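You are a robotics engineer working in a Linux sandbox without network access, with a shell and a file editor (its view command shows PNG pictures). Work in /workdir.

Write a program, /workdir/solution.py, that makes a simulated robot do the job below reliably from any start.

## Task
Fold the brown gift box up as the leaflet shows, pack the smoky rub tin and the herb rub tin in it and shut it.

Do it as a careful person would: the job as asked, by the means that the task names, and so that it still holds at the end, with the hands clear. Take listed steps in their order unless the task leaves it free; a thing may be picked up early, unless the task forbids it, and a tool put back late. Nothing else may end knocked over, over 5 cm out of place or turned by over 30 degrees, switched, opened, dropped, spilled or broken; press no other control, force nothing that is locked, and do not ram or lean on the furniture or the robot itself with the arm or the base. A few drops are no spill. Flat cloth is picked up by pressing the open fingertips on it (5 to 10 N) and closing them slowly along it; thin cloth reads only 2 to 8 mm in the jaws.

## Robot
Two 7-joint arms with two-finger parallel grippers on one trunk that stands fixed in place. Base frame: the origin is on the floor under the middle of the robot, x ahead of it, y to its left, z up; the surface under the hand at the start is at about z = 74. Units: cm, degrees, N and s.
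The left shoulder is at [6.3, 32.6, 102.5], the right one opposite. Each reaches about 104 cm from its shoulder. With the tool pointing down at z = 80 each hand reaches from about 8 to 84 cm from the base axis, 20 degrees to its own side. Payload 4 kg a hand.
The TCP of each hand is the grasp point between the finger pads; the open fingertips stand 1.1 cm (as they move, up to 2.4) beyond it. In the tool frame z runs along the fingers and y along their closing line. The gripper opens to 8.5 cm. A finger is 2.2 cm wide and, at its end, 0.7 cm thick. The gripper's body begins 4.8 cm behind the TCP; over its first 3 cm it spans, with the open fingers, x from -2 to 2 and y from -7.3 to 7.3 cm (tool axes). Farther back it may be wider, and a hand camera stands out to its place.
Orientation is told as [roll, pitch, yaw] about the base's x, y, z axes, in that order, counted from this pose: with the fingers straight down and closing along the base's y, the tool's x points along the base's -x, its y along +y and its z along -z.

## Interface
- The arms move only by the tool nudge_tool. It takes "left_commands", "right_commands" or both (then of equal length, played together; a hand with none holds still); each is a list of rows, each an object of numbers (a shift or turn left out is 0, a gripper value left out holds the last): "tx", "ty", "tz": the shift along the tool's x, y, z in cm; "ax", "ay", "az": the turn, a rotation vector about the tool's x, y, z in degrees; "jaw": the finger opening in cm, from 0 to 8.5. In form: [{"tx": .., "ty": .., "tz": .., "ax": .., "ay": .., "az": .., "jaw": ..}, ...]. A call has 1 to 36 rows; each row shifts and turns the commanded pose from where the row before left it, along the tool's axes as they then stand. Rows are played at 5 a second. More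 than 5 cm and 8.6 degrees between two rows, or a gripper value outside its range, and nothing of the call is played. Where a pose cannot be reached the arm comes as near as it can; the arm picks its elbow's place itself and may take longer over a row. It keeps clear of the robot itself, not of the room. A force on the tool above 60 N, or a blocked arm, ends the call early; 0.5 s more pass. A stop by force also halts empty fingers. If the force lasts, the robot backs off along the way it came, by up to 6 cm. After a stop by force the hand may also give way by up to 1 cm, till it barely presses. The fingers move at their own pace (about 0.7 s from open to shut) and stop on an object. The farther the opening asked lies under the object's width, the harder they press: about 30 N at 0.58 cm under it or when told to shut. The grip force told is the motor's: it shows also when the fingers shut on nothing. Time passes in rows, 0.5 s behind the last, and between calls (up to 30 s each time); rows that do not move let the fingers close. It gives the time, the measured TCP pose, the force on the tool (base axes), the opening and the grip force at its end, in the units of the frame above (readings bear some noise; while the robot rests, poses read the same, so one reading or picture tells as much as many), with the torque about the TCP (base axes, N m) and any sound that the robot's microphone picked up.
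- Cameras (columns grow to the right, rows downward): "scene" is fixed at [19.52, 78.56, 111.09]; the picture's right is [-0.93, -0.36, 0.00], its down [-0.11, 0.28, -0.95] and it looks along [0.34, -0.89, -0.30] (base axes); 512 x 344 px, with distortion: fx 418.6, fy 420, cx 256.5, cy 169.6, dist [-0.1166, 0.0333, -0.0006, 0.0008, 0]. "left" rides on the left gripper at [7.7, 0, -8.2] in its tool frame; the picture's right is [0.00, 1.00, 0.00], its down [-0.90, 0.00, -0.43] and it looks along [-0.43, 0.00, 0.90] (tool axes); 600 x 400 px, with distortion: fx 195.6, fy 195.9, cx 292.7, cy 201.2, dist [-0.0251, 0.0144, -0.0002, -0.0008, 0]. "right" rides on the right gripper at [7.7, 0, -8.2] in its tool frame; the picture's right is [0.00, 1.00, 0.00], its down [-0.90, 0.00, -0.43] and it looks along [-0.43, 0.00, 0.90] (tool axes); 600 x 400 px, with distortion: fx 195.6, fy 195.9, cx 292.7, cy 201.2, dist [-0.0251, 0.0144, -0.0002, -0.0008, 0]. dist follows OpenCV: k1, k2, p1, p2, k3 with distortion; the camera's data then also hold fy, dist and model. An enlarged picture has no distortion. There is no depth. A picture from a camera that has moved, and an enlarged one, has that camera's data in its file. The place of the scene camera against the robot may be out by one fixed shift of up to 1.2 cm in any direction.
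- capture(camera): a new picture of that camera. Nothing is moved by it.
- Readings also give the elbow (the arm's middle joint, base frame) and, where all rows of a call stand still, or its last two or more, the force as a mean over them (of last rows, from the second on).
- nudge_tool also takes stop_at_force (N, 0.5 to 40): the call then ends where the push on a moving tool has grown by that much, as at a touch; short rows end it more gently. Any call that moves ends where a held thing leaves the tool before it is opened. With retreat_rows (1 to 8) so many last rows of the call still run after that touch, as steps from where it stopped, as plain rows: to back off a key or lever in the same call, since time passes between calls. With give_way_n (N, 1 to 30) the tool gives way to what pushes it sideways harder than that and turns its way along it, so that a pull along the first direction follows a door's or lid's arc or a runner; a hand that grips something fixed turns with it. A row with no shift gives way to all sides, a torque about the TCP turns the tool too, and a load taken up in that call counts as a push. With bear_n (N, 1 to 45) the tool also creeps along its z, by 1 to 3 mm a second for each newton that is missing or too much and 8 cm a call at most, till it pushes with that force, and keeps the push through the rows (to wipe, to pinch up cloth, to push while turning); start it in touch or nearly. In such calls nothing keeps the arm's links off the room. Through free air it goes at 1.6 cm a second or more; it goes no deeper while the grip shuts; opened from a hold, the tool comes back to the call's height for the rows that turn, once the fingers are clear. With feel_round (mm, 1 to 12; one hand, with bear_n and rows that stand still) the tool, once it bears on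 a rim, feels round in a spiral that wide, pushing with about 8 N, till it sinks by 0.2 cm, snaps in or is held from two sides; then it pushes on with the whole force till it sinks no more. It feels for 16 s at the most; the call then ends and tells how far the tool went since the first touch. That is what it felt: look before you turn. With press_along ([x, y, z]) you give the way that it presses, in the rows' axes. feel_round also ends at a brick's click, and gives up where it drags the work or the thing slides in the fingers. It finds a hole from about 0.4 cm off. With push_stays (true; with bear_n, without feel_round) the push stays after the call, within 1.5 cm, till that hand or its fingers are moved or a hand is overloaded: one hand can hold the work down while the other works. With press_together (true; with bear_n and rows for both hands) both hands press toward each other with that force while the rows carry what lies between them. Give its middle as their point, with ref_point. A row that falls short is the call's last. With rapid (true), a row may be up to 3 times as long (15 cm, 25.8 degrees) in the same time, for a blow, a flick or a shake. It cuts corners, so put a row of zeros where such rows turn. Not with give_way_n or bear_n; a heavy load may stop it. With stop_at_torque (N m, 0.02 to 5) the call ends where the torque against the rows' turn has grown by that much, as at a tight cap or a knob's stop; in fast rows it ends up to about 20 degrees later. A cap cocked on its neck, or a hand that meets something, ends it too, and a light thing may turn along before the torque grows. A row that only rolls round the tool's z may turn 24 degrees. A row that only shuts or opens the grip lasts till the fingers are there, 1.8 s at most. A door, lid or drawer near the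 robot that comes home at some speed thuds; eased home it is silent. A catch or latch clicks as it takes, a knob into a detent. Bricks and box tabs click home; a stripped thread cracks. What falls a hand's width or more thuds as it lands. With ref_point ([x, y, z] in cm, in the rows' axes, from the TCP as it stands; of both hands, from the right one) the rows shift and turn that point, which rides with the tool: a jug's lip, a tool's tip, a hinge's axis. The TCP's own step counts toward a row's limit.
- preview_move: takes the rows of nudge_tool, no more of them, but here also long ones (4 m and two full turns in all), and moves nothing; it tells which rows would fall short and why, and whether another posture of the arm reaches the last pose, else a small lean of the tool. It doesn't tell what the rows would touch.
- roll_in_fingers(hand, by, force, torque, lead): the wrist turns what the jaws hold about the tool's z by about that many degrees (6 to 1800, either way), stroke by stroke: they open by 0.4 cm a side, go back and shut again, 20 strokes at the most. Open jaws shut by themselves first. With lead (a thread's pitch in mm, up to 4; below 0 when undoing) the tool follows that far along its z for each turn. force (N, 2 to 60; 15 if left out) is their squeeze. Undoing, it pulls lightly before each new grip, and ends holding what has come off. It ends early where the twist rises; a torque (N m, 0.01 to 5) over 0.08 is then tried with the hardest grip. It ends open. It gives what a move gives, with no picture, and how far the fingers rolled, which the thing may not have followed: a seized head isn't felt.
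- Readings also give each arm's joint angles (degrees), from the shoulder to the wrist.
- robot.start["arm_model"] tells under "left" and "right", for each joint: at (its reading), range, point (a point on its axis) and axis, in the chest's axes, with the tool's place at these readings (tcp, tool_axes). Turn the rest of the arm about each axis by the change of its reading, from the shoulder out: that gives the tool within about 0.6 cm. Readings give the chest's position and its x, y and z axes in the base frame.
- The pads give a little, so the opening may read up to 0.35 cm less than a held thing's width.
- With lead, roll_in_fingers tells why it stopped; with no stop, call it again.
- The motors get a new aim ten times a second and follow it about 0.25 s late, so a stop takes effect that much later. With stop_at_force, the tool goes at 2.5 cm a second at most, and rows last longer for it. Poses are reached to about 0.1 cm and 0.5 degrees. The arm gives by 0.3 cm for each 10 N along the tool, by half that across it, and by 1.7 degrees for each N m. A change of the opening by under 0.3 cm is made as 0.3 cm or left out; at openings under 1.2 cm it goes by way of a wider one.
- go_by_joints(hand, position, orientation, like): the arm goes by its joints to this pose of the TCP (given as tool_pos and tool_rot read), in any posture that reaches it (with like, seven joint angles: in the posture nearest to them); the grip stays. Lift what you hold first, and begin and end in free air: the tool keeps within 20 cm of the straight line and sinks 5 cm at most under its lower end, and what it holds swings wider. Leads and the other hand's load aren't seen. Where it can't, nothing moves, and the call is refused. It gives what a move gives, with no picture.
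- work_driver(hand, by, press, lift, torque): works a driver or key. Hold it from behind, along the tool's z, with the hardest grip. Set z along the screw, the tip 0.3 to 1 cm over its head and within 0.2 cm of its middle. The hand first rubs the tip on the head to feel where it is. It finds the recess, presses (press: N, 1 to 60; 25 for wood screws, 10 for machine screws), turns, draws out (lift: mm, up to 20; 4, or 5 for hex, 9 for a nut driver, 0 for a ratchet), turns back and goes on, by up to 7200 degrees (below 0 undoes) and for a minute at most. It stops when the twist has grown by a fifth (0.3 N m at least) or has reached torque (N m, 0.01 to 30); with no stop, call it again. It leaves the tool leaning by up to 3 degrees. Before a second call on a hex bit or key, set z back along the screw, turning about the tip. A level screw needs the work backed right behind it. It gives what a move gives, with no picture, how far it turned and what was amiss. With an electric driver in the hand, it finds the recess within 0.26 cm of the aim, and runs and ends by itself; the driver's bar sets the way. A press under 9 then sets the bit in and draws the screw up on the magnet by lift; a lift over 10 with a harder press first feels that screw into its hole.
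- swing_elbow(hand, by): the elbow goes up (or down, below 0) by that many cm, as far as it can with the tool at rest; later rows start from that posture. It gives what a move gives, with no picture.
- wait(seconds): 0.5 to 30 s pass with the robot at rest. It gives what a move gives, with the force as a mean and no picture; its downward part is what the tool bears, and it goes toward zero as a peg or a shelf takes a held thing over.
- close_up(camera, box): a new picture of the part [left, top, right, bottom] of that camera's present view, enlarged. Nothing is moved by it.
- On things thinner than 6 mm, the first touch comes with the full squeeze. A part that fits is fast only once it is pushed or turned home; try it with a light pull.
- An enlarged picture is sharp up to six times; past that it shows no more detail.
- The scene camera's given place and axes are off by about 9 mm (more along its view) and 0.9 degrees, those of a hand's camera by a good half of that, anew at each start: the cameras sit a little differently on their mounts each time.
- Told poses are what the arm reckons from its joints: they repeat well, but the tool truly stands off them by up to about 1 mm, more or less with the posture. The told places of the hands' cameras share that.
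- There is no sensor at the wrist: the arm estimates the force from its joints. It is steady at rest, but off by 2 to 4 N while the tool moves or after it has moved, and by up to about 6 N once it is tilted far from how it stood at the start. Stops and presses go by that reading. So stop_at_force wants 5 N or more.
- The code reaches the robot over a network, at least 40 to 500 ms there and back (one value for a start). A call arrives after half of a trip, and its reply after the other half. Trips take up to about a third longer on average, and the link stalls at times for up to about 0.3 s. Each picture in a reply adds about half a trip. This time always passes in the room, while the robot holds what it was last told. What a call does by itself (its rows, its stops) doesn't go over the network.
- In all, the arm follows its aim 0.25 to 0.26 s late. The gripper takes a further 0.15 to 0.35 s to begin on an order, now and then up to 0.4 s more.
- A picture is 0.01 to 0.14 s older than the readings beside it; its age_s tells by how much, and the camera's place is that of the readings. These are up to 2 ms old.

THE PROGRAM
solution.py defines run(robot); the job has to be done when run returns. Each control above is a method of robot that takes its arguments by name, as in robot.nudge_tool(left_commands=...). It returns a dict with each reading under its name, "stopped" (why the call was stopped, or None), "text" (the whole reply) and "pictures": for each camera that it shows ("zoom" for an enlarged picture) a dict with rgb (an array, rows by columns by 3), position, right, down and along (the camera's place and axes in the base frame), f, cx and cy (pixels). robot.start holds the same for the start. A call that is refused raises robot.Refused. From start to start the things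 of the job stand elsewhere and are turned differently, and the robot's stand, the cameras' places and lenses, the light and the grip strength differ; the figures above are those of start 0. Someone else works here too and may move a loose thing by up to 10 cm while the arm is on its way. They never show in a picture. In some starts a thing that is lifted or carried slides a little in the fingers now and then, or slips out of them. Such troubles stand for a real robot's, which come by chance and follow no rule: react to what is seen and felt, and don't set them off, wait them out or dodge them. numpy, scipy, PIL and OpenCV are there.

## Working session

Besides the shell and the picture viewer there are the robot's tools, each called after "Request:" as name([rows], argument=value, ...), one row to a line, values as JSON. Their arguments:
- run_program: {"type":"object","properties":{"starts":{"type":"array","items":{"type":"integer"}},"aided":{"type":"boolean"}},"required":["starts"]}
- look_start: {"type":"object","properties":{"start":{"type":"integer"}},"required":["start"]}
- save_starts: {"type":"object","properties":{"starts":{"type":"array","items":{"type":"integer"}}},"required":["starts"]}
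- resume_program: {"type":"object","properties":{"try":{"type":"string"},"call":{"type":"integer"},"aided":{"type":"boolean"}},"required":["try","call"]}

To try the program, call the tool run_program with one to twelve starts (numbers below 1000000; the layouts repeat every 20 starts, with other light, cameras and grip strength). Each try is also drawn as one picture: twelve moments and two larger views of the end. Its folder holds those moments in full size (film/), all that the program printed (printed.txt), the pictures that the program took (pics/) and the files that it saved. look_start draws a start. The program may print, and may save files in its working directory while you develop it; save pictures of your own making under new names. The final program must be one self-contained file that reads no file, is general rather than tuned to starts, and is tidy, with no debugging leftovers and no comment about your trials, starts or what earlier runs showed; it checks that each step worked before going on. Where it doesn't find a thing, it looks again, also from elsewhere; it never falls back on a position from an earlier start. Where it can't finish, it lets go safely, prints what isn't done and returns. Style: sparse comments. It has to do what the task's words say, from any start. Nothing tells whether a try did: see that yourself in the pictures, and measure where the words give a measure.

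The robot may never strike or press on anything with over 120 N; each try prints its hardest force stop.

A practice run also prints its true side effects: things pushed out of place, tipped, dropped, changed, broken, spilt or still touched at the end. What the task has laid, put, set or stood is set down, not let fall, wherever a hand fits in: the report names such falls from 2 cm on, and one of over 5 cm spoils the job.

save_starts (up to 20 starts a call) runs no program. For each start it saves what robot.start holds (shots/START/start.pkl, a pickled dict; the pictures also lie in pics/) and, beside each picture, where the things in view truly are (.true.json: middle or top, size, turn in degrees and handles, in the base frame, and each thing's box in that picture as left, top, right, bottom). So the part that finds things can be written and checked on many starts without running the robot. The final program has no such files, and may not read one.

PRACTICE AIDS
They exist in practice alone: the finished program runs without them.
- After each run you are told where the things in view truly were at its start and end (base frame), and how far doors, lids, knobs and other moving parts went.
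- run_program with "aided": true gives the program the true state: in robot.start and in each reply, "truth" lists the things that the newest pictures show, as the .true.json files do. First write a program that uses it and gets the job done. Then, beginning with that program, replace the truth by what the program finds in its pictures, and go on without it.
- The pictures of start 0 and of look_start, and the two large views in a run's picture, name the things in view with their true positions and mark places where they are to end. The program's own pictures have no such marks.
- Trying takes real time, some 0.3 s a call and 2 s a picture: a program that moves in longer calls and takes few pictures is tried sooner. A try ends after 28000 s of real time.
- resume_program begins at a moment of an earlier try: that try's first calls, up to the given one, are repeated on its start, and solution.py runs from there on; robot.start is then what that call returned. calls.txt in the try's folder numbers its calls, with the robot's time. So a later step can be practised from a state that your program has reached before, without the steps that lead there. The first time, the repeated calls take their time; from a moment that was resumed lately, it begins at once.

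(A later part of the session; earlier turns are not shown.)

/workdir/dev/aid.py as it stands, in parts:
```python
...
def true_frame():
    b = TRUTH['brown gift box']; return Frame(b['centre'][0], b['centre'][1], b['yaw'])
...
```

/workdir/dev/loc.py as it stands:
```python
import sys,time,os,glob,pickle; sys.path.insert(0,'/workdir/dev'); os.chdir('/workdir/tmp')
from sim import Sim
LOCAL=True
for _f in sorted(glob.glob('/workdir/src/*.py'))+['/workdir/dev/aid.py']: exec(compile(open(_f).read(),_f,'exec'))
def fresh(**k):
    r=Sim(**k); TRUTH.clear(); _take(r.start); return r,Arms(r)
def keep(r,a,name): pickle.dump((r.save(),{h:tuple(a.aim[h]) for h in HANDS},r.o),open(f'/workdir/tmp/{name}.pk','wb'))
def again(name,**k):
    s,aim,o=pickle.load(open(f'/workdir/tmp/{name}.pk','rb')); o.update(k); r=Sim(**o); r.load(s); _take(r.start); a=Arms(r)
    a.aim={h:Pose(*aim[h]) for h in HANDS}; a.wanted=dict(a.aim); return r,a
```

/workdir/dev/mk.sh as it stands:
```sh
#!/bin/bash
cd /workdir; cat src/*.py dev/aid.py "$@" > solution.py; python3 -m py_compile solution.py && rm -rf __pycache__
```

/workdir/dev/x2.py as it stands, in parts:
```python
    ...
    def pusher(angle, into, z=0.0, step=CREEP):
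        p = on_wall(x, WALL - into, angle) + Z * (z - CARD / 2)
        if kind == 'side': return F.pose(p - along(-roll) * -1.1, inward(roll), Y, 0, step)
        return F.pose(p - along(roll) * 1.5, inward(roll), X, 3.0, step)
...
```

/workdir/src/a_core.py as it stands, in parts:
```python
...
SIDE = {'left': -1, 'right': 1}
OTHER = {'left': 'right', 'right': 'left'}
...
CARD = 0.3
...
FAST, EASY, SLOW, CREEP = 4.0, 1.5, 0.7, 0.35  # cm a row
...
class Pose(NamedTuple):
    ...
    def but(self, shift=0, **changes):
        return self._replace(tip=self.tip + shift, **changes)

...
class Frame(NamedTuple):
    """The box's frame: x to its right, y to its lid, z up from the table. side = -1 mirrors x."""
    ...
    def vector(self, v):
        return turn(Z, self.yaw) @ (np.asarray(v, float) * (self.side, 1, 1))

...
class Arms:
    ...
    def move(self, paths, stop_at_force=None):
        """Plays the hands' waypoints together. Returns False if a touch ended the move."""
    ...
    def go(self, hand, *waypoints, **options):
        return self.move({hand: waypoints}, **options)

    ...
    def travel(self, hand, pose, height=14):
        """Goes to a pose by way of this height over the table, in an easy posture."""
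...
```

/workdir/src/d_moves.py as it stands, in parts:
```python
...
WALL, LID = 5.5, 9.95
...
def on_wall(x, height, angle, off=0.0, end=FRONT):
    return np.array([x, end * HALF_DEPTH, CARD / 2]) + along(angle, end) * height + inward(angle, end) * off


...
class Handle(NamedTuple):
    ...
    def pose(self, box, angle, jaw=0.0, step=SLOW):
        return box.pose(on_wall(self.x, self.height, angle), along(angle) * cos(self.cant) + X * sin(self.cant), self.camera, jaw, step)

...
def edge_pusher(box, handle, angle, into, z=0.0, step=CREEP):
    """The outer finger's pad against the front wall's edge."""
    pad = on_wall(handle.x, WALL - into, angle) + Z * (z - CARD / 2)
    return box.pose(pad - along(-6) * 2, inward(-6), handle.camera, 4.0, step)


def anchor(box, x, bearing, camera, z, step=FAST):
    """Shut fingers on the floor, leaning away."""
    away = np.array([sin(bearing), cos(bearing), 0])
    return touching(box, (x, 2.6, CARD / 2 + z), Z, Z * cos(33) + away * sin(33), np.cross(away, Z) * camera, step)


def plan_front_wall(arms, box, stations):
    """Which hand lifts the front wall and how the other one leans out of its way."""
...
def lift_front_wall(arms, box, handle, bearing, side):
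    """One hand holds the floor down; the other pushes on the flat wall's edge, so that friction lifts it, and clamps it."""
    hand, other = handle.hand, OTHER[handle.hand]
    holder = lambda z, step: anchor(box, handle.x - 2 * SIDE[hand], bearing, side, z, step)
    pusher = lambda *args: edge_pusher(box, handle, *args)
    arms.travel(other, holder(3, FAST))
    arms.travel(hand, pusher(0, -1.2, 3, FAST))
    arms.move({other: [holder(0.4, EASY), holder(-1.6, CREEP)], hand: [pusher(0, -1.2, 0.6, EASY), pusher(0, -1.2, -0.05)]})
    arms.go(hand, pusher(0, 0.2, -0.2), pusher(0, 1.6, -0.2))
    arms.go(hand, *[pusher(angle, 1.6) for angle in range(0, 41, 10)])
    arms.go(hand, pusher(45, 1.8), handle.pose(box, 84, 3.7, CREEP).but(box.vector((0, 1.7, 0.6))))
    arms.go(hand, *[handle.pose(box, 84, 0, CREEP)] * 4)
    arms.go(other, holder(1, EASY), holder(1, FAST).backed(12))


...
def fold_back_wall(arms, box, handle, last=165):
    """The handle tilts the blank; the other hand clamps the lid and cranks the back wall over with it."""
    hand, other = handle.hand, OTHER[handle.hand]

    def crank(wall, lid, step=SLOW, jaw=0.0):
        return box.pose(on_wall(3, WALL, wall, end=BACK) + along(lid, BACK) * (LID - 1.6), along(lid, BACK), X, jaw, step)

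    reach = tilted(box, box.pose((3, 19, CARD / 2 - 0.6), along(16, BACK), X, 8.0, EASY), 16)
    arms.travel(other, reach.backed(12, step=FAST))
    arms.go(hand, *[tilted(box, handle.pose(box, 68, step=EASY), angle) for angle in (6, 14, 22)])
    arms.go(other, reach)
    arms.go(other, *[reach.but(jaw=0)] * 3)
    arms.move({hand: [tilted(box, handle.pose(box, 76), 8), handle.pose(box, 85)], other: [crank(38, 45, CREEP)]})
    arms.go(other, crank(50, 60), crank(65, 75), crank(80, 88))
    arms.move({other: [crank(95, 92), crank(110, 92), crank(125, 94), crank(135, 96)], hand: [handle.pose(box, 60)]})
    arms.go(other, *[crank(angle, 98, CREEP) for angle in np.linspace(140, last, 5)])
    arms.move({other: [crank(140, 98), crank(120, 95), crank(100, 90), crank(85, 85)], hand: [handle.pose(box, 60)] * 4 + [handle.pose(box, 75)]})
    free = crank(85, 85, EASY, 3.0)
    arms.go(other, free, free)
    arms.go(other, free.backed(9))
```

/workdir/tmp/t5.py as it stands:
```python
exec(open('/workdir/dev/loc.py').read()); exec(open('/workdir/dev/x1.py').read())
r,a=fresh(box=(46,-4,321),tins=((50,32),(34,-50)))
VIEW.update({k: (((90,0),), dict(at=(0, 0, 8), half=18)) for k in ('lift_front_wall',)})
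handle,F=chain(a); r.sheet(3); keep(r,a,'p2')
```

```bash
cd /workdir && python3 - <<'EOF'
s=open('src/d_moves.py').read()
s=s.replace("pad = on_wall(handle.x, WALL - into, angle) + Z * (z - CARD / 2)","pad = on_wall(handle.x, WALL, angle) + (0, into, z - CARD / 2)")
s=s.replace("""    arms.go(hand, *[pusher(angle, 1.6) for angle in range(0, 41, 10)])
    arms.go(hand, pusher(45, 1.8), handle.pose(box, 84, 3.7, CREEP).but(box.vector((0, 1.7, 0.6))))
""","""    arms.go(hand, *[pusher(angle, np.interp(angle, (20, 50), (1.6, 0.8))) for angle in range(0, 51, 10)])
    arms.go(hand, pusher(65, 0.6, -1.2), handle.pose(box, 84, 3.7, CREEP).but(box.vector((0, 1.7, 0.6))))
""")
open('src/d_moves.py','w').write(s)
EOF
python3 tmp/t5.py | grep -v '^ *$' | cut -c1-170
```

```text
Handle(hand='right', camera=array([-1., -0., -0.]), x=2.5, height=1.8, cant=0.0) -30 -1
lift_front_wall1 t9.7  box(46.0,-4.0,0.0) -39 t0 L:F0,1,32 w0.58 g24 e1.3 R:F0,0,4 w3.86 g2 e0.2 
       Lpad:floor=11 Rpad:table=2
lift_front_wall2 t12.0  box(46.2,-3.8,0.0) -38 t0 L:F4,6,32 w0.6 g25 e1.4 R:F-16,-22,6 w4.21 g12 e1.0 
       Rpad:table=8 Lpad:floor=14 Rpad:FW=23
lift_front_wall3 t15.7 FW=18 box(46.3,-3.6,0.0) -38 t0 L:F3,5,32 w0.6 g25 e1.4 R:F0,0,0 w3.88 g0 e0.0 
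       Rpad:table=7 Lpad:floor=16 Rpad:FW=27
lift_front_wall4 t18.2 FW=18 box(46.3,-3.7,0.0) -38 t0 L:F2,3,32 w0.59 g25 e1.3 R:F0,0,0 w3.87 g2 e0.0 
       Lpad:floor=11
lift_front_wall5 t20.5 FW=18 box(46.3,-3.7,0.0) -38 t0 L:F1,2,32 w0.59 g25 e1.3 R:F0,0,0 w0.06 g30 e0.0 
       Lpad:floor=11
lift_front_wall6 t22.0 FW=18 box(46.3,-3.7,0.0) -38 t0 L:F0,0,-1 w0.17 g30 e0.1 R:F0,0,0 w0.18 g30 e0.0 
       Lpad:floor=11
carry1 t28.9 FW=17 box(46.8,-3.6,0.0) -36 t0 R:F0,0,0 w0.51 g12 e0.0 
       Rpad:FW=2
overfold1 t34.6 FW=18 box(48.6,-3.0,0.0) -32 t0 R:F0,0,0 w0.33 g26 e0.0 
       Rpad:FW=3 Rfollower:FW=2
overfold2 t36.3 FW=18 box(48.6,-3.0,0.0) -32 t0 R:F0,0,0 w1.32 g8 e0.0 
overfold3 t38.2 FW=18 box(48.6,-3.0,0.0) -32 t0 R:F0,0,0 w0.77 g1 e0.0 
drop_handle1 t39.3 FW=18 box(48.6,-3.0,0.0) -32 t0 R:F0,0,0 w3.1 g16 e0.0 
drop_handle2 t40.8 FW=18 box(48.6,-3.0,0.0) -32 t0 R:F0,0,0 w2.84 g5 e0.0 
take_handle1 t47.8 FW=11 BW=-3 box(48.6,-3.0,0.2) -32 t2 L:F0,0,1 w3.88 g1 e0.1 
       Lpad:FW=1
take_handle2 t49.9 FW=18 box(48.6,-3.0,0.0) -32 t0 L:F0,0,0 w0.51 g14 e0.0 
       Lpad:FW=1
carry1 t55.8 FW=18 box(48.6,-3.0,0.0) -32 t0 L:F0,0,0 w0.11 g30 e0.0 
fold_back_wall1 t59.0 FW=18 box(48.6,-3.0,0.0) -32 t0 L:F0,0,0 w0.37 g30 e0.0 R:F0,0,0 w7.94 g3 e0.0 
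fold_back_wall2 t61.1 FW=18 box(48.6,-3.0,0.0) -32 t0 L:F0,0,0 w0.75 g18 e0.0 R:F0,0,0 w7.94 g3 e0.0 
fold_back_wall3 t62.6 FW=18 box(48.6,-3.0,0.0) -32 t0 L:F0,0,0 w0.54 g10 e0.0 R:F0,0,0 w0.38 g21 e0.0 
fold_back_wall4 t65.9 FW=18 box(48.6,-3.0,0.0) -32 t0 L:F0,0,0 w0.54 g10 e0.0 R:F0,0,0 w0.22 g30 e0.0 
fold_back_wall5 t70.2 FW=18 box(48.6,-3.0,0.0) -32 t0 L:F0,0,0 w0.16 g30 e0.0 R:F0,0,0 w0.61 g30 e0.0 
       R-LIMIT7=175
fold_back_wall6 t73.1 FW=18 box(48.6,-3.0,0.0) -32 t0 L:F0,0,0 w0.73 g2 e0.0 R:F0,0,0 w0.11 g30 e0.0 
       R-LIMIT7=175
fold_back_wall7 t75.8 FW=18 box(48.6,-3.0,0.0) -32 t0 L:F0,0,0 w0.54 g10 e0.0 R:F0,0,0 w0.22 g30 e0.0 
       R-LIMIT7=175
fold_back_wall8 t79.7 FW=18 box(48.6,-3.0,0.0) -32 t0 L:F0,0,0 w0.73 g2 e0.0 R:F0,0,0 w0.11 g30 e0.0 
       R-LIMIT7=173
fold_back_wall9 t80.6 FW=18 box(48.6,-3.0,0.0) -32 t0 L:F0,0,0 w0.09 g30 e0.0 R:F0,0,0 w2.63 g26 e0.0 
fold_back_wall10 t82.3 FW=18 box(48.6,-3.0,0.0) -32 t0 L:F0,0,0 w0.16 g30 e0.0 
carry1 t90.8 FW=18 box(48.6,-3.0,0.0) -32 t0 L:F0,0,0 w0.75 g18 e0.0 
```

```bash
cd /workdir && cat > tmp/t6.py <<'EOF'
exec(open('/workdir/dev/loc.py').read())
for pad in (.7,1.0):
    r,a=fresh(box=(46,-4,321),tins=((50,32),(34,-50)),pad=pad); box=true_frame(); r.hits=lambda:''
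    handle,bearing,side=plan_front_wall(a,box,(Frame(44, 4, 192), Frame(47, -10, 270)))
    hand, other = handle.hand, OTHER[handle.hand]
    holder = lambda z, step: anchor(box, handle.x - 2 * SIDE[hand], bearing, side, z, step)
    pusher = lambda *args: edge_pusher(box, handle, *args)
    a.travel(other, holder(3, FAST)); a.travel(hand, pusher(0, -1.2, 3, FAST))
    a.move({other: [holder(0.4, EASY), holder(-1.6, CREEP)], hand: [pusher(0, -1.2, 0.6, EASY), pusher(0, -1.2, -0.05)]})
    a.go(hand, pusher(0, 0.2, -0.2), pusher(0, 1.2, -0.2))
    for t in range(0,51,10): a.go(hand,pusher(t,1.2))
    a.go(hand, pusher(60, 1.2, -1.0))
EOF
python3 tmp/t6.py | grep -v '^ *$' | cut -c1-170
```

```text
<module>1 t7.3  box(46.0,-4.0,0.0) -39 t0 L:F0,1,32 w0.58 g24 e1.3 R:F0,0,4 w3.86 g2 e0.2 
<module>2 t9.4  box(46.1,-3.9,0.0) -39 t0 L:F2,2,32 w0.58 g25 e1.3 R:F-14,-18,6 w4.17 g10 e0.9 
<module>3 t10.1  box(46.1,-3.8,0.0) -38 t0 L:F3,4,32 w0.59 g25 e1.3 R:F-12,-16,2 w4.14 g8 e0.7 
<module>4 t11.2 FW=10 box(46.2,-3.8,0.0) -38 t0 L:F3,4,32 w0.6 g25 e1.4 R:F-12,-16,2 w4.13 g8 e0.7 
<module>5 t12.3 FW=20 box(46.2,-3.8,0.0) -38 t0 L:F3,4,32 w0.6 g25 e1.3 R:F-11,-14,4 w4.13 g8 e0.7 
<module>6 t13.4 FW=30 box(46.2,-3.8,0.0) -38 t0 L:F2,4,32 w0.59 g25 e1.3 R:F-10,-13,6 w4.11 g7 e0.6 
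<module>7 t14.5 FW=4 box(46.2,-3.8,0.0) -38 t0 L:F2,3,32 w0.59 g25 e1.3 R:F0,0,0 w3.9 g0 e0.0 
<module>8 t15.6 FW=4 box(46.2,-3.8,0.0) -38 t0 L:F2,2,32 w0.59 g25 e1.3 R:F0,0,0 w3.86 g3 e0.0 
<module>9 t16.7 FW=4 box(46.2,-3.8,0.0) -38 t0 L:F1,2,32 w0.59 g25 e1.3 R:F0,0,0 w3.86 g2 e0.0 
<module>10 t7.3  box(46.0,-4.1,0.0) -39 t0 L:F0,1,32 w0.59 g24 e1.3 R:F0,0,4 w3.86 g2 e0.2 
<module>11 t9.4  box(46.1,-4.0,0.0) -39 t0 L:F2,3,32 w0.58 g25 e1.3 R:F-15,-19,6 w4.18 g11 e0.9 
<module>12 t10.1  box(46.1,-3.9,0.0) -38 t0 L:F3,4,32 w0.6 g25 e1.4 R:F-13,-17,2 w4.15 g9 e0.8 
<module>13 t11.2 FW=10 box(46.2,-3.9,0.0) -38 t0 L:F3,4,32 w0.6 g25 e1.4 R:F-12,-16,2 w4.14 g9 e0.7 
<module>14 t12.3 FW=20 box(46.2,-3.8,0.0) -38 t0 L:F3,4,32 w0.6 g25 e1.4 R:F-12,-15,4 w4.13 g8 e0.7 
<module>15 t13.4 FW=31 box(46.2,-3.8,0.0) -38 t0 L:F3,4,32 w0.6 g25 e1.3 R:F-10,-13,7 w4.12 g7 e0.7 
<module>16 t14.5 FW=5 box(46.2,-3.8,0.0) -38 t0 L:F2,3,32 w0.59 g25 e1.3 R:F0,0,0 w3.86 g1 e0.0 
<module>17 t15.6 FW=5 box(46.2,-3.8,0.0) -38 t0 L:F2,3,32 w0.59 g25 e1.3 R:F0,0,0 w3.88 g1 e0.0 
<module>18 t16.7 FW=5 box(46.2,-3.8,0.0) -38 t0 L:F1,2,32 w0.59 g25 e1.3 R:F0,0,0 w3.86 g2 e0.0 
```

```bash
cd /workdir && python3 - <<'EOF'
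s=open('src/d_moves.py').read()
i=s.index("    arms.go(hand, *[pusher(angle, np.interp"); j=s.index("    arms.go(hand, *[handle.pose(box, 84, 0, CREEP)] * 4)")
s=s[:i]+"""    arms.go(hand, *[pusher(angle, 1.6, 0, SLOW) for angle in (0, 4, 12, 20, 28, 34)], pusher(20, 0.8, 0, SLOW), pusher(0, -0.5, 0, SLOW))
    # The wall now stands a little open, so that its edge comes to lie well up the pad.
    arms.go(hand, pusher(7, 1.5, -0.65), *[pusher(angle, 1.5, -0.65, SLOW) for angle in range(15, 48, 8)])
    arms.go(hand, pusher(60, 1.2, -1.6), handle.pose(box, 84, 3.7, CREEP).but(box.vector((0, 1.7, 0.6))))
"""+s[j:]
open('src/d_moves.py','w').write(s)
EOF
python3 tmp/t5.py | grep -v '^ *$' | cut -c1-170
```

```text
Handle(hand='right', camera=array([-1., -0., -0.]), x=2.5, height=1.8, cant=0.0) -30 -1
lift_front_wall1 t9.7  box(46.0,-4.0,0.0) -39 t0 L:F0,1,32 w0.58 g24 e1.3 R:F0,0,4 w3.86 g2 e0.2 
       Lpad:floor=11 Rpad:table=2
lift_front_wall2 t12.0  box(46.2,-3.8,0.0) -38 t0 L:F4,6,32 w0.6 g25 e1.4 R:F-16,-22,6 w4.21 g12 e1.0 
       Rpad:table=8 Lpad:floor=14 Rpad:FW=23
lift_front_wall3 t15.7 FW=4 box(46.3,-3.7,0.0) -38 t0 L:F3,4,32 w0.6 g25 e1.4 R:F1,1,3 w3.87 g2 e0.1 
       Rpad:table=7 Lpad:floor=16 Rpad:FW=27
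lift_front_wall4 t19.4 FW=57 box(46.3,-3.6,0.0) -38 t0 L:F2,3,32 w0.59 g25 e1.3 R:F-3,-4,2 w3.98 g1 e0.2 
       Rpad:table=4 Lpad:floor=11 Rpad:FW=22
lift_front_wall5 t21.3 FW=76 box(46.3,-3.6,0.0) -38 t0 L:F1,2,32 w0.59 g25 e1.3 R:F-2,-3,2 w3.93 g0 e0.1 
       Lpad:floor=11 Rpad:FW=6 Rpad2:FW=4
lift_front_wall6 t23.6 FW=81 box(46.3,-3.6,0.0) -38 t0 L:F1,2,32 w0.58 g25 e1.3 R:F5,6,4 w0.27 g30 e0.3 
       Lpad:floor=11 Rpad2:FW=28 Rpad:FW=15
lift_front_wall7 t25.1 FW=83 box(46.1,-4.0,-0.0) -39 t0 L:F0,0,-1 w0.18 g30 e0.1 R:F0,0,3 w0.24 g30 e0.2 
       Lpad:floor=11 Rpad:FW=11 Rpad2:FW=27
carry1 t32.0 FW=69 box(47.1,-10.1,0.0) -90 t0 R:F0,0,2 w0.24 g30 e0.1 
       Rpad:FW=12 Rpad2:FW=25
overfold1 t37.7 FW=70 box(47.0,-10.1,0.0) -90 t0 R:F0,0,1 w0.24 g30 e0.1 
       Rpad:FW=12 Rpad2:FW=25
overfold2 t39.4 FW=69 box(47.0,-10.1,0.0) -90 t0 R:F0,0,0 w1.26 g5 e0.0 
       Rpad:FW=9 Rpad2:FW=18
overfold3 t41.3 FW=70 box(47.0,-10.1,0.0) -90 t0 R:F0,0,1 w0.24 g30 e0.0 
       Rpad:FW=9 Rpad2:FW=20
drop_handle1 t42.4 FW=69 box(47.0,-10.1,0.0) -90 t0 R:F0,0,0 w2.83 g7 e0.0 
       Rpad:FW=10 Rpad2:FW=18
drop_handle2 t43.9 FW=69 box(47.0,-10.1,0.0) -90 t0 R:F0,0,0 w2.8 g5 e0.0 
take_handle1 t50.9 FW=69 box(47.0,-10.1,0.0) -90 t0 L:F0,0,0 w3.85 g2 e0.0 
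take_handle2 t53.0 FW=72 box(47.0,-10.1,0.0) -90 t0 L:F0,0,0 w0.24 g30 e0.0 
       Lpad:FW=9 Lpad2:FW=21
carry1 t58.9 FW=70 box(44.0,4.0,0.0) -168 t0 L:F0,0,1 w0.24 g30 e0.1 
       Lpad:FW=10 Lpad2:FW=18
fold_back_wall1 t62.1 FW=63 BW=-2 box(43.9,4.2,1.5) -168 t17 L:F0,-1,2 w0.24 g30 e0.1 R:F0,0,0 w7.94 g3 e0.0 
       Lpad:FW=10 Lpad2:FW=18
fold_back_wall2 t64.2 FW=62 BW=-3 box(43.9,4.1,1.5) -168 t16 L:F0,-1,2 w0.24 g30 e0.1 R:F0,0,0 w7.94 g3 e0.0 
       Lpad:FW=10 Lpad2:FW=19
fold_back_wall3 t65.7 FW=53 BW=4 L=17 TF=4 box(44.0,3.9,0.6) -168 t7 L:F0,-4,2 w0.24 g30 e0.2 R:F0,4,0 w0.3 g30 e0.2 
       Lpad:FW=10 Lpad2:FW=19 Rspring:TF=1 Rpad:lid=9 Rpad2:TF=9 Rpad:TF=4
fold_back_wall4 t69.0 FW=89 BW=25 L=17 box(43.9,4.1,0.3) -168 t4 L:F0,3,1 w0.24 g30 e0.1 R:F0,-3,0 w0.26 g30 e0.1 
       Lpad:FW=10 Lpad2:FW=20 Rpad:lid=9 Rpad2:TF=9 Rpad:TF=4
fold_back_wall5 t73.3 FW=86 BW=75 L=13 box(43.9,4.1,0.1) -168 t1 L:F0,2,1 w0.24 g30 e0.1 R:F0,-2,0 w0.27 g30 e0.1 
       R-LIMIT7=175 Lpad:FW=8 Lpad2:FW=18 Rpad:lid=8 Rpad:TF=4 Rpad2:TF=9
fold_back_wall6 t76.2 FW=61 BW=125 L=-25 TF=-3 box(43.9,4.1,0.0) -168 t0 L:F0,2,1 w0.26 g30 e0.1 R:F0,-1,9 w0.29 g30 e0.4 
       R-LIMIT7=175 Lpad:FW=10 Lpad2:FW=21 Rpad:lid=10 Rpad:TF=4 Rpad2:TF=9
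fold_back_wall7 t78.9 FW=61 BW=152 L=-51 TF=-2 RBE=-42 LBE=-42 box(43.9,4.1,0.0) -168 t0 L:F0,1,0 w0.26 g30 e0.1 R:F0,1,18 w0.28 g30 e0.8 
       R-LIMIT7=175 Lpad:FW=10 Lpad2:FW=14 Rpad:lid=15 Rpad:TF=4 Rpad2:TF=8 Rpad2:lid=9
fold_back_wall8 t82.8 FW=76 BW=89 L=-8 TF=2 RBE=-35 LBE=-35 box(44.0,3.9,0.2) -168 t2 L:F0,-2,0 w0.26 g30 e0.1 R:F0,2,-1 w0.28 g30 e0.1 
       R-LIMIT7=173 Lpad:FW=7 Lpad2:FW=12 Rpad:lid=8 Rpad2:lid=7 Rpad2:TF=8
fold_back_wall9 t83.7 FW=75 BW=95 L=-20 TF=3 RBE=-35 LBE=-35 box(44.0,4.0,0.0) -168 t0 L:F0,0,0 w0.25 g30 e0.0 R:F0,0,0 w2.86 g5 e0.0 
       Lpad:FW=7 Lpad2:FW=12 Rpad:lid=7 Rpad2:lid=6 Rpad2:TF=8 Rspring:TF=0
fold_back_wall10 t85.4 FW=75 BW=84 L=-29 RBE=-35 LBE=-35 box(44.0,4.0,0.0) -168 t0 L:F0,0,0 w0.26 g30 e0.0 
       Lpad:FW=6 Lpad2:FW=11 Rspring:TF=0 Rpad2:TF=0 Rpad:TF=0
carry1 t93.9 FW=70 BW=85 L=-28 RBE=-35 LBE=-35 box(47.0,-10.0,0.0) -90 t0 L:F0,0,0 w0.25 g30 e0.0 
       Lpad:FW=7 Lpad2:FW=12
```

```bash
cd /workdir && sed -i 's/along(lid, BACK), X, jaw, step)/along(lid, BACK), -X, jaw, step)/; s/along(16, BACK), X, 8.0, EASY)/along(16, BACK), -X, 8.0, EASY)/' src/d_moves.py && dev/mk.sh dev/x1.py
```

```text
(no output)
```

Request:
run_program(starts=[1,4,17], aided=true)

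```text
start 1: the program ran to its end; ended at 126 s after 48 calls; force stops 0; side effects: gift front is still touched; picture: runs/028_start1/film.png
truly, at the start (base frame, cm): brown gift box middle [50.9, 0.1, 74.1], turned -139.0 degrees; smoky rub tin middle [49.8, 33.4, 75.2], turned -150.0 degrees; brown gift box inside top [51.1, -0.2, 74.3], turned -139.0 degrees; herb rub tin middle [55.4, -31.5, 75.2], turned -103.0 degrees; brown gift box right lid wing middle [54.4, -17.8, 74.1], turned to 0.0 degrees (shut 90.0, open 0.0); brown gift box right back ear middle [48.3, -12.5, 74.1], turned to 0.0 degrees (shut 90.0, open 0.0); brown gift box lid middle [61.2, -11.7, 74.1], turned to -0.0 degrees (shut 90.0, open 0.0); brown gift box right wall top middle [40.2, -9.3, 74.1], turned to -0.0 degrees (shut 90.0, open 0.0); brown gift box right outer wall middle [42.6, -7.2, 74.1], turned to -0.0 degrees (shut 90.0, open 0.0); brown gift box back wall middle [56.1, -5.9, 74.1], turned to -0.0 degrees (shut 90.0, open 0.0); brown gift box left front ear middle [53.4, 12.7, 74.1], turned to -0.0 degrees (shut 90.0, open 0.0); brown gift box right inner wall middle [38.0, -11.3, 74.1], turned to -0.0 degrees (shut 90.0, open 0.0); brown gift box tuck flap middle [66.1, -17.2, 74.1], turned to -0.0 degrees (shut 90.0, open 0.0); brown gift box front wall middle [45.7, 6.0, 74.1], turned to 0.0 degrees (shut 90.0, open 0.0); brown gift box left outer wall middle [59.2, 7.4, 74.1], turned to -0.0 degrees (shut 90.0, open 0.0); brown gift box left wall top middle [61.5, 9.5, 74.1], turned to -0.0 degrees (shut 90.0, open 0.0)
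truly, at the end (base frame, cm): brown gift box middle [47.1, -9.8, 74.2], turned -90.0 degrees; smoky rub tin middle [49.8, 33.4, 75.2], turned -150.0 degrees; brown gift box inside top [47.5, -9.8, 74.3], turned -90.0 degrees; herb rub tin middle [43.9, -52.0, 75.2], turned -103.0 degrees; brown gift box front wall middle [41.0, -9.8, 76.7], turned to 69.7 degrees (shut 90.0, open 0.0); brown gift box left front ear middle [41.1, 0.4, 76.6], turned to -0.1 degrees (shut 90.0, open 0.0); brown gift box left outer wall middle [47.2, 1.3, 74.2], turned to 0.5 degrees (shut 90.0, open 0.0); brown gift box right front ear middle [41.0, -20.0, 76.6], turned to -0.1 degrees (shut 90.0, open 0.0); brown gift box left wall top middle [47.2, 4.4, 74.2], turned to -0.0 degrees (shut 90.0, open 0.0); brown gift box back wall middle [55.0, -9.8, 74.2], turned to -0.0 degrees (shut 90.0, open 0.0); brown gift box right outer wall middle [47.1, -20.9, 74.2], turned to 0.1 degrees (shut 90.0, open 0.0); brown gift box left inner wall middle [47.2, 7.4, 74.2], turned to -0.0 degrees (shut 90.0, open 0.0); brown gift box left back ear middle [54.9, 0.4, 74.2], turned to 0.7 degrees (shut 90.0, open 0.0); brown gift box right wall top middle [47.1, -24.0, 74.2], turned to -0.0 degrees (shut 90.0, open 0.0); brown gift box right back ear middle [54.9, -20.1, 74.2], turned to 0.0 degrees (shut 90.0, open 0.0); brown gift box right inner wall middle [47.1, -27.0, 74.2], turned to -0.0 degrees (shut 90.0, open 0.0)
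truly, parts that move: brown gift box right lid wing turns from 90 (shut) to 0 (open) degrees: 0 at the start, 0 to 0.1 on the way, 0.1 at the end; brown gift box right back ear turns from 90 (shut) to 0 (open) degrees: 0 at the start, 0 to 0.1 on the way, 0 at the end; brown gift box lid turns from 90 (shut) to 0 (open) degrees: -0 at the start, -0.2 to -0 on the way, 0 at the end; brown gift box right wall top turns from 90 (shut) to 0 (open) degrees: -0 at the start, -0 to -0 on the way, -0 at the end; brown gift box right outer wall turns from 90 (shut) to 0 (open) degrees: -0 at the start, -0 to 0.6 on the way, 0.1 at the end; brown gift box back wall turns from 90 (shut) to 0 (open) degrees: -0 at the start, -0 to 0.2 on the way, -0 at the end; brown gift box left front ear turns from 90 (shut) to 0 (open) degrees: -0 at the start, -0.1 to -0 on the way, -0.1 at the end; brown gift box right inner wall turns from 90 (shut) to 0 (open) degrees: -0 at the start, -0 to -0 on the way, -0 at the end

start 4: the program ran to its end; ended at 149 s after 56 calls; force stops 0; side effects: gift front is still touched; picture: runs/028_start4/film.png
truly, at the start (base frame, cm): brown gift box middle [45.7, -3.9, 74.1], turned -39.0 degrees; smoky rub tin middle [49.5, 32.0, 75.2], turned -106.0 degrees; brown gift box inside top [46.0, -3.6, 74.3], turned -39.0 degrees; herb rub tin middle [33.5, -27.2, 75.2], turned 70.0 degrees; brown gift box right front ear middle [48.7, -16.4, 74.1], turned to -0.0 degrees (shut 90.0, open 0.0); brown gift box right wall top middle [56.7, -12.9, 74.1], turned to -0.0 degrees (shut 90.0, open 0.0); brown gift box right outer wall middle [54.3, -11.0, 74.1], turned to -0.0 degrees (shut 90.0, open 0.0); brown gift box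 right inner wall middle [59.0, -14.8, 74.1], turned to -0.0 degrees (shut 90.0, open 0.0); brown gift box front wall middle [40.7, -10.0, 74.1], turned to 0.0 degrees (shut 90.0, open 0.0); brown gift box right back ear middle [58.6, -4.4, 74.1], turned to 0.0 degrees (shut 90.0, open 0.0); brown gift box back wall middle [50.8, 2.2, 74.1], turned to -0.0 degrees (shut 90.0, open 0.0); brown gift box left lid wing middle [48.6, 14.1, 74.1], turned to 0.0 degrees (shut 90.0, open 0.0); brown gift box left back ear middle [42.8, 8.6, 74.1], turned to 0.0 degrees (shut 90.0, open 0.0); brown gift box left front ear middle [32.9, -3.4, 74.1], turned to -0.0 degrees (shut 90.0, open 0.0); brown gift box left wall top middle [34.8, 5.1, 74.1], turned to -0.0 degrees (shut 90.0, open 0.0); brown gift box left outer wall middle [37.2, 3.2, 74.1], turned to -0.0 degrees (shut 90.0, open 0.0)
truly, at the end (base frame, cm): brown gift box middle [47.2, -10.4, 74.2], turned -91.0 degrees; smoky rub tin middle [49.5, 32.0, 75.2], turned -106.0 degrees; brown gift box inside top [47.6, -10.4, 74.3], turned -91.0 degrees; herb rub tin middle [43.9, -52.0, 75.2], turned 69.0 degrees; brown gift box front wall middle [41.1, -10.3, 76.7], turned to 69.4 degrees (shut 90.0, open 0.0); brown gift box left front ear middle [41.2, -0.1, 76.6], turned to -0.0 degrees (shut 90.0, open 0.0); brown gift box left outer wall middle [47.3, 0.7, 74.2], turned to 0.8 degrees (shut 90.0, open 0.0); brown gift box right front ear middle [41.0, -20.6, 76.6], turned to -0.1 degrees (shut 90.0, open 0.0); brown gift box left wall top middle [47.3, 3.8, 74.2], turned to -0.0 degrees (shut 90.0, open 0.0); brown gift box back wall middle [55.1, -10.5, 74.2], turned to -0.0 degrees (shut 90.0, open 0.0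); brown gift box right outer wall middle [47.1, -21.5, 74.2], turned to 0.2 degrees (shut 90.0, open 0.0); brown gift box left inner wall middle [47.4, 6.8, 74.2], turned to -0.0 degrees (shut 90.0, open 0.0); brown gift box left back ear middle [55.0, -0.2, 74.2], turned to 0.8 degrees (shut 90.0, open 0.0); brown gift box right wall top middle [47.0, -24.6, 74.2], turned to -0.0 degrees (shut 90.0, open 0.0); brown gift box right back ear middle [54.8, -20.7, 74.2], turned to 0.4 degrees (shut 90.0, open 0.0); brown gift box right inner wall middle [47.0, -27.6, 74.3], turned to -0.0 degrees (shut 90.0, open 0.0)
truly, parts that move: brown gift box right front ear turns from 90 (shut) to 0 (open) degrees: -0 at the start, -0.1 to -0 on the way, -0.1 at the end; brown gift box right wall top turns from 90 (shut) to 0 (open) degrees: -0 at the start, -0 to -0 on the way, -0 at the end; brown gift box right outer wall turns from 90 (shut) to 0 (open) degrees: -0 at the start, -0 to 0.3 on the way, 0.2 at the end; brown gift box right inner wall turns from 90 (shut) to 0 (open) degrees: -0 at the start, -0 to -0 on the way, -0 at the end; brown gift box front wall turns from 90 (shut) to 0 (open) degrees: 0 at the start, 0 to 84.9 on the way, 69.4 at the end; brown gift box right back ear turns from 90 (shut) to 0 (open) degrees: 0 at the start, 0 to 0.4 on the way, 0.4 at the end; brown gift box back wall turns from 90 (shut) to 0 (open) degrees: -0 at the start, -0 to 0.1 on the way, -0 at the end; brown gift box left lid wing turns from 90 (shut) to 0 (open) degrees: 0 at the start, 0 to 0.1 on the way, 0.1 at the end

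start 17: the program ran to its end; ended at 138 s after 49 calls; force stops 0; side effects: gift front is still touched; picture: runs/028_start17/film.png
truly, at the start (base frame, cm): brown gift box middle [43.9, 5.0, 74.1], turned -88.0 degrees; smoky rub tin middle [46.5, 32.0, 75.2], turned -59.0 degrees; brown gift box inside top [44.3, 5.0, 74.3], turned -88.0 degrees; herb rub tin middle [39.4, -22.8, 75.2], turned -53.0 degrees; brown gift box right inner wall middle [44.4, -12.2, 74.1], turned to -0.0 degrees (shut 90.0, open 0.0); brown gift box right wall top middle [44.3, -9.2, 74.1], turned to -0.0 degrees (shut 90.0, open 0.0); brown gift box right back ear middle [51.9, -5.0, 74.1], turned to 0.0 degrees (shut 90.0, open 0.0); brown gift box right outer wall middle [44.2, -6.1, 74.1], turned to -0.0 degrees (shut 90.0, open 0.0); brown gift box right lid wing middle [59.8, -3.7, 74.1], turned to 0.0 degrees (shut 90.0, open 0.0); brown gift box right front ear middle [36.4, -5.5, 74.1], turned to -0.0 degrees (shut 90.0, open 0.0); brown gift box back wall middle [51.8, 5.2, 74.1], turned to -0.0 degrees (shut 90.0, open 0.0); brown gift box left inner wall middle [43.3, 22.2, 74.1], turned to -0.0 degrees (shut 90.0, open 0.0); brown gift box left wall top middle [43.4, 19.2, 74.1], turned to -0.0 degrees (shut 90.0, open 0.0); brown gift box lid middle [59.5, 5.5, 74.1], turned to -0.0 degrees (shut 90.0, open 0.0); brown gift box left outer wall middle [43.5, 16.1, 74.1], turned to -0.0 degrees (shut 90.0, open 0.0); brown gift box left back ear middle [51.3, 15.5, 74.1], turned to 0.0 degrees (shut 90.0, open 0.0)
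truly, at the end (base frame, cm): brown gift box middle [47.2, -9.7, 74.2], turned -90.0 degrees; smoky rub tin middle [46.5, 32.0, 75.2], turned -59.0 degrees; brown gift box inside top [47.6, -9.7, 74.3], turned -90.0 degrees; herb rub tin middle [44.0, -51.9, 75.2], turned -53.0 degrees; brown gift box front wall middle [41.1, -9.7, 76.7], turned to 69.9 degrees (shut 90.0, open 0.0); brown gift box left front ear middle [41.1, 0.5, 76.6], turned to -0.1 degrees (shut 90.0, open 0.0); brown gift box left outer wall middle [47.2, 1.4, 74.2], turned to 0.4 degrees (shut 90.0, open 0.0); brown gift box right front ear middle [41.2, -19.9, 76.6], turned to -0.1 degrees (shut 90.0, open 0.0); brown gift box left wall top middle [47.2, 4.5, 74.2], turned to -0.0 degrees (shut 90.0, open 0.0); brown gift box back wall middle [55.1, -9.7, 74.2], turned to -0.0 degrees (shut 90.0, open 0.0); brown gift box right outer wall middle [47.2, -20.8, 74.2], turned to 0.1 degrees (shut 90.0, open 0.0); brown gift box left inner wall middle [47.2, 7.5, 74.2], turned to -0.0 degrees (shut 90.0, open 0.0); brown gift box left back ear middle [54.9, 0.6, 74.2], turned to 0.6 degrees (shut 90.0, open 0.0); brown gift box right wall top middle [47.2, -23.9, 74.2], turned to -0.0 degrees (shut 90.0, open 0.0); brown gift box right back ear middle [55.0, -19.9, 74.2], turned to 0.2 degrees (shut 90.0, open 0.0); brown gift box right inner wall middle [47.2, -26.9, 74.2], turned to -0.0 degrees (shut 90.0, open 0.0)
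truly, parts that move: brown gift box right inner wall turns from 90 (shut) to 0 (open) degrees: -0 at the start, -0 to -0 on the way, -0 at the end; brown gift box right wall top turns from 90 (shut) to 0 (open) degrees: -0 at the start, -0 to -0 on the way, -0 at the end; brown gift box right back ear turns from 90 (shut) to 0 (open) degrees: 0 at the start, 0 to 0.2 on the way, 0.2 at the end; brown gift box right outer wall turns from 90 (shut) to 0 (open) degrees: -0 at the start, -0 to 0.5 on the way, 0.1 at the end; brown gift box right lid wing turns from 90 (shut) to 0 (open) degrees: 0 at the start, 0 to 0.2 on the way, 0.2 at the end; brown gift box right front ear turns from 90 (shut) to 0 (open) degrees: -0 at the start, -0.1 to -0 on the way, -0.1 at the end; brown gift box back wall turns from 90 (shut) to 0 (open) degrees: -0 at the start, -0 to 0.2 on the way, -0 at the end; brown gift box left inner wall turns from 90 (shut) to 0 (open) degrees: -0 at the start, -0 to -0 on the way, -0 at the end
```

```bash
cd /workdir && for s in 1 4 17; do sed -E 's/ q\[[^]]*\]//g; s/ t0 / /' runs/028_start$s/log.txt | cut -c1-150; tail -3 runs/028_start$s/printed.txt; done
```

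```text
155
Handle(hand='left', camera=array([1., 0., 0.]), x=-2.5, height=1.8, cant=0.0) 30 -1
lift_front_wall1 t33.1  box(50.9,0.1,-0.1) -139 L:F2,-1,2 w4.05 g0 e0.2 R:F-4,-5,22 w0.0 g22 e1.3 
lift_front_wall2 t35.6  box(51.2,0.0,-0.1) -139 L:F-10,13,12 w4.28 g9 e1.1 R:F0,-6,22 w0.0 g22 e1.3 
lift_front_wall3 t39.4 FW=6 box(51.4,-0.3,-0.1) -139 L:F2,-2,2 w4.08 g1 e0.2 R:F1,-7,20 w0.0 g22 e1.4 
lift_front_wall4 t43.3 FW=50 box(51.5,-0.3,-0.1) -139 L:F-5,6,3 w4.15 g4 e0.5 R:F2,-7,20 w0.0 g22 e1.4 
lift_front_wall5 t45.6 FW=72 box(51.5,-0.3,-0.1) -139 L:F-2,3,2 w4.08 g2 e0.3 R:F2,-7,20 w0.0 g22 e1.4 
lift_front_wall6 t48.0 FW=83 box(51.4,-0.2,-0.1) -139 L:F3,-2,0 w0.31 g31 e0.5 R:F1,-6,20 w0.0 g22 e1.4 
lift_front_wall7 t49.8 FW=84 box(51.1,0.1,0.0) -139 L:F-1,0,4 w0.27 g31 e0.2 R:F0,0,1 w0.0 g21 e0.1 
carry1 t63.2 FW=70 box(44.2,3.9,-0.1) -168 L:F2,2,4 w0.27 g31 e0.2 
overfold1 t69.0 FW=70 box(44.3,3.8,0.0) -168 L:F-1,2,7 w0.27 g31 e0.2 
overfold2 t70.9 FW=65 box(44.2,3.8,0.0) -168 L:F0,1,1 w1.5 g0 e0.2 
overfold3 t73.0 FW=70 box(44.2,3.8,0.0) -168 L:F0,2,2 w0.27 g31 e0.3 
fold_back_wall1 t82.2 FW=45 box(44.2,3.8,0.0) -169 L:F1,3,5 w0.27 g31 e0.2 R:F2,-2,1 w7.99 g0 e0.1 
fold_back_wall2 t84.4 FW=46 box(44.2,3.8,0.0) -169 L:F1,4,6 w0.27 g31 e0.2 R:F2,-2,3 w7.99 g0 e0.1 
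fold_back_wall3 t86.8 FW=46 box(44.2,3.8,0.0) -169 L:F1,3,6 w0.27 g31 e0.2 R:F2,-1,1 w0.0 g29 e0.1 
fold_back_wall4 t90.3 FW=85 box(44.2,3.9,-0.1) -168 L:F1,0,6 w0.27 g31 e0.3 R:F4,-2,0 w0.0 g29 e0.1 
fold_back_wall5 t94.8 FW=85 box(44.2,3.9,0.0) -168 L:F-1,0,6 w0.27 g31 e0.3 R:F2,-2,0 w0.0 g29 e0.1 
fold_back_wall6 t97.8 FW=60 box(44.3,3.8,0.0) -169 L:F2,1,7 w0.31 g31 e0.3 R:F-1,-1,1 w0.0 g29 e0.1 
fold_back_wall7 t100.7 FW=60 box(44.3,3.8,0.0) -169 L:F2,2,8 w0.31 g31 e0.3 R:F1,-1,1 w0.0 g29 e0.1 
fold_back_wall8 t104.7 FW=74 box(44.3,3.8,0.0) -169 L:F1,2,6 w0.31 g31 e0.3 R:F1,-1,2 w0.0 g29 e0.1 
fold_back_wall9 t106.4 FW=74 box(44.3,3.8,0.0) -169 L:F-1,2,10 w0.31 g31 e0.3 R:F0,-1,3 w2.99 g0 e0.1 
fold_back_wall10 t108.2 FW=74 box(44.2,3.8,0.0) -169 L:F1,0,7 w0.31 g31 e0.3 
carry1 t126.3 FW=70 box(47.1,-9.8,0.0) -90 L:F-1,2,8 w0.27 g32 e0.3 
165
Handle(hand='right', camera=array([-1., -0., -0.]), x=2.5, height=1.8, cant=0.0) -30 -1
lift_front_wall1 t26.9  box(45.7,-3.9,-0.1) -39 L:F-5,5,28 w0.0 g21 e1.3 R:F0,1,1 w4.08 g0 e0.2 
lift_front_wall2 t29.8  box(45.8,-3.9,-0.1) -39 L:F-4,5,27 w0.0 g21 e1.3 R:F-12,-12,11 w4.39 g10 e1.2 
lift_front_wall3 t33.7 FW=6 box(46.1,-3.7,-0.1) -39 L:F-2,5,26 w0.0 g21 e1.3 R:F0,2,2 w4.08 g1 e0.1 
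lift_front_wall4 t37.5 FW=51 box(46.1,-3.7,-0.1) -39 L:F-1,5,26 w0.0 g21 e1.3 R:F-5,-6,4 w4.25 g6 e0.6 
lift_front_wall5 t39.8 FW=75 box(46.1,-3.7,-0.1) -39 L:F-1,5,26 w0.0 g22 e1.3 R:F-3,0,1 w4.11 g2 e0.3 
lift_front_wall6 t42.3 FW=83 box(46.1,-3.7,-0.1) -39 L:F-1,5,26 w0.0 g21 e1.3 R:F2,4,-1 w0.27 g24 e0.4 
lift_front_wall7 t43.9 FW=84 box(45.9,-3.9,0.0) -39 L:F2,-1,1 w0.0 g21 e0.1 R:F0,1,2 w0.27 g24 e0.2 
carry1 t51.3 FW=70 box(47.1,-10.2,-0.1) -90 R:F0,0,3 w0.27 g24 e0.2 
overfold1 t57.2 FW=70 box(47.1,-10.3,0.0) -90 R:F1,-1,6 w0.27 g24 e0.3 
overfold2 t60.0 FW=65 box(46.9,-10.3,0.0) -90 R:F1,0,0 w1.5 g0 e0.3 
overfold3 t62.1 FW=70 box(47.0,-10.3,0.0) -90 R:F2,1,1 w0.27 g24 e0.3 
drop_handle1 t63.9 FW=65 box(47.0,-10.3,0.0) -90 R:F1,1,-1 w2.99 g0 e0.1 
drop_handle2 t65.6 FW=65 box(47.0,-10.3,0.0) -90 R:F-2,1,-2 w2.99 g0 e0.1 
take_handle1 t87.0 FW=65 box(47.0,-10.3,0.0) -90 L:F0,-1,0 w4.01 g0 e0.1 
take_handle2 t89.3 FW=72 box(47.2,-10.3,-0.1) -90 L:F1,-1,2 w0.27 g24 e0.3 
carry1 t95.3 FW=70 box(43.9,3.8,0.0) -168 L:F0,-1,4 w0.27 g24 e0.2 
fold_back_wall1 t104.8 FW=46 box(44.0,3.7,0.0) -168 L:F2,-2,3 w0.27 g24 e0.3 R:F-1,0,1 w8.02 g0 e0.0 
fold_back_wall2 t107.1 FW=46 box(44.0,3.7,0.0) -168 L:F2,-1,4 w0.27 g24 e0.3 R:F-3,0,-2 w8.02 g0 e0.1 
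fold_back_wall3 t109.6 FW=46 box(44.0,3.7,0.0) -168 L:F2,-1,5 w0.27 g24 e0.3 R:F-2,1,0 w0.0 g23 e0.0 
fold_back_wall4 t113.0 FW=85 box(43.9,3.8,-0.1) -168 L:F0,0,7 w0.27 g24 e0.3 R:F-3,1,-1 w0.0 g23 e0.1 
fold_back_wall5 t117.5 FW=85 box(43.9,3.8,0.0) -168 L:F-2,-1,2 w0.27 g24 e0.3 R:F-2,1,-2 w0.0 g24 e0.1 
fold_back_wall6 t120.5 FW=60 box(44.0,3.7,0.0) -169 L:F-1,-3,2 w0.31 g25 e0.3 R:F-1,2,-2 w0.0 g24 e0.1 
fold_back_wall7 t123.4 FW=60 box(44.0,3.7,-0.1) -168 L:F0,-2,3 w0.27 g24 e0.3 R:F-1,1,0 w0.0 g24 e0.1 
fold_back_wall8 t127.7 FW=75 box(44.0,3.9,-0.1) -168 L:F-1,0,6 w0.27 g24 e0.3 R:F-2,-2,-2 w0.0 g23 e0.1 
fold_back_wall9 t129.3 FW=75 box(44.0,3.9,0.0) -168 L:F0,0,4 w0.27 g24 e0.3 R:F-2,-1,-2 w2.99 g0 e0.1 
fold_back_wall10 t131.2 FW=75 box(44.0,3.9,0.0) -168 L:F1,-1,2 w0.27 g24 e0.3 
carry1 t149.3 FW=69 box(47.2,-10.4,0.0) -91 L:F0,0,5 w0.31 g24 e0.3 
172
Handle(hand='left', camera=array([1., 0., 0.]), x=-2.5, height=1.8, cant=0.0) 60 -1
lift_front_wall1 t39.4  box(43.9,5.0,-0.1) -88 L:F0,-2,4 w4.04 g0 e0.1 R:F-4,-6,24 w0.0 g25 e1.3 
lift_front_wall2 t41.9  box(44.3,5.1,-0.1) -88 L:F-18,1,8 w4.28 g8 e1.0 R:F1,-1,20 w0.0 g25 e1.3 
lift_front_wall3 t45.7 FW=5 box(44.5,5.2,-0.1) -89 L:F2,2,4 w4.04 g1 e0.1 R:F2,0,21 w0.0 g25 e1.4 
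lift_front_wall4 t49.6 FW=47 box(44.6,5.2,-0.1) -89 L:F-11,3,5 w4.2 g6 e0.6 R:F3,0,20 w0.0 g24 e1.4 
lift_front_wall5 t51.9 FW=72 box(44.6,5.2,-0.1) -89 L:F-5,0,2 w4.08 g2 e0.2 R:F3,0,21 w0.0 g25 e1.4 
lift_front_wall6 t54.4 FW=83 box(44.4,5.2,-0.1) -88 L:F4,-1,-1 w0.32 g31 e0.5 R:F1,-1,21 w0.0 g25 e1.4 
lift_front_wall7 t56.8 FW=84 box(43.9,5.3,0.0) -88 L:F-1,0,1 w0.28 g31 e0.2 R:F2,0,-1 w0.0 g25 e0.1 
carry1 t73.1 FW=70 box(44.2,4.0,0.0) -168 L:F-4,0,2 w0.28 g31 e0.2 
overfold1 t79.0 FW=70 box(44.3,3.9,0.0) -168 L:F-2,0,8 w0.28 g30 e0.2 
overfold2 t80.9 FW=65 box(44.2,3.9,-0.1) -168 L:F-1,0,2 w1.48 g0 e0.2 
overfold3 t83.0 FW=70 box(44.2,3.9,0.0) -168 L:F-2,0,5 w0.28 g31 e0.3 
fold_back_wall1 t92.0 FW=46 box(44.3,3.9,0.0) -168 L:F-2,0,7 w0.28 g31 e0.2 R:F2,2,0 w8.08 g0 e0.0 
fold_back_wall2 t94.3 FW=46 box(44.3,3.9,0.0) -168 L:F-2,0,7 w0.32 g31 e0.2 R:F1,2,-1 w8.08 g0 e0.1 
fold_back_wall3 t96.8 FW=46 box(44.3,3.9,0.0) -168 L:F-2,0,7 w0.32 g31 e0.2 R:F2,2,0 w0.0 g29 e0.1 
fold_back_wall4 t100.4 FW=85 box(44.2,4.0,0.0) -168 L:F-6,2,6 w0.28 g31 e0.3 R:F2,1,0 w0.0 g29 e0.1 
fold_back_wall5 t104.9 FW=85 box(44.3,4.0,0.0) -168 L:F-5,1,5 w0.28 g31 e0.3 R:F-2,0,-1 w0.0 g28 e0.2 
fold_back_wall6 t107.9 FW=60 box(44.3,3.9,0.0) -168 L:F-1,1,7 w0.32 g31 e0.3 R:F-1,1,-2 w0.0 g29 e0.2 
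fold_back_wall7 t111.6 FW=60 box(44.3,3.9,0.0) -168 L:F-2,2,8 w0.32 g32 e0.3 R:F0,0,-1 w0.0 g28 e0.2 
fold_back_wall8 t116.1 FW=75 box(44.3,4.0,0.0) -168 L:F-4,2,12 w0.32 g31 e0.3 R:F-1,0,0 w0.0 g28 e0.1 
fold_back_wall9 t117.8 FW=75 box(44.3,4.0,0.0) -168 L:F-4,3,10 w0.32 g31 e0.3 R:F-1,1,-1 w3.0 g0 e0.2 
fold_back_wall10 t119.6 FW=75 box(44.3,4.0,0.0) -168 L:F-4,3,10 w0.28 g31 e0.3 
carry1 t137.8 FW=70 box(47.2,-9.7,-0.1) -90 L:F-1,2,11 w0.28 g31 e0.4 
```

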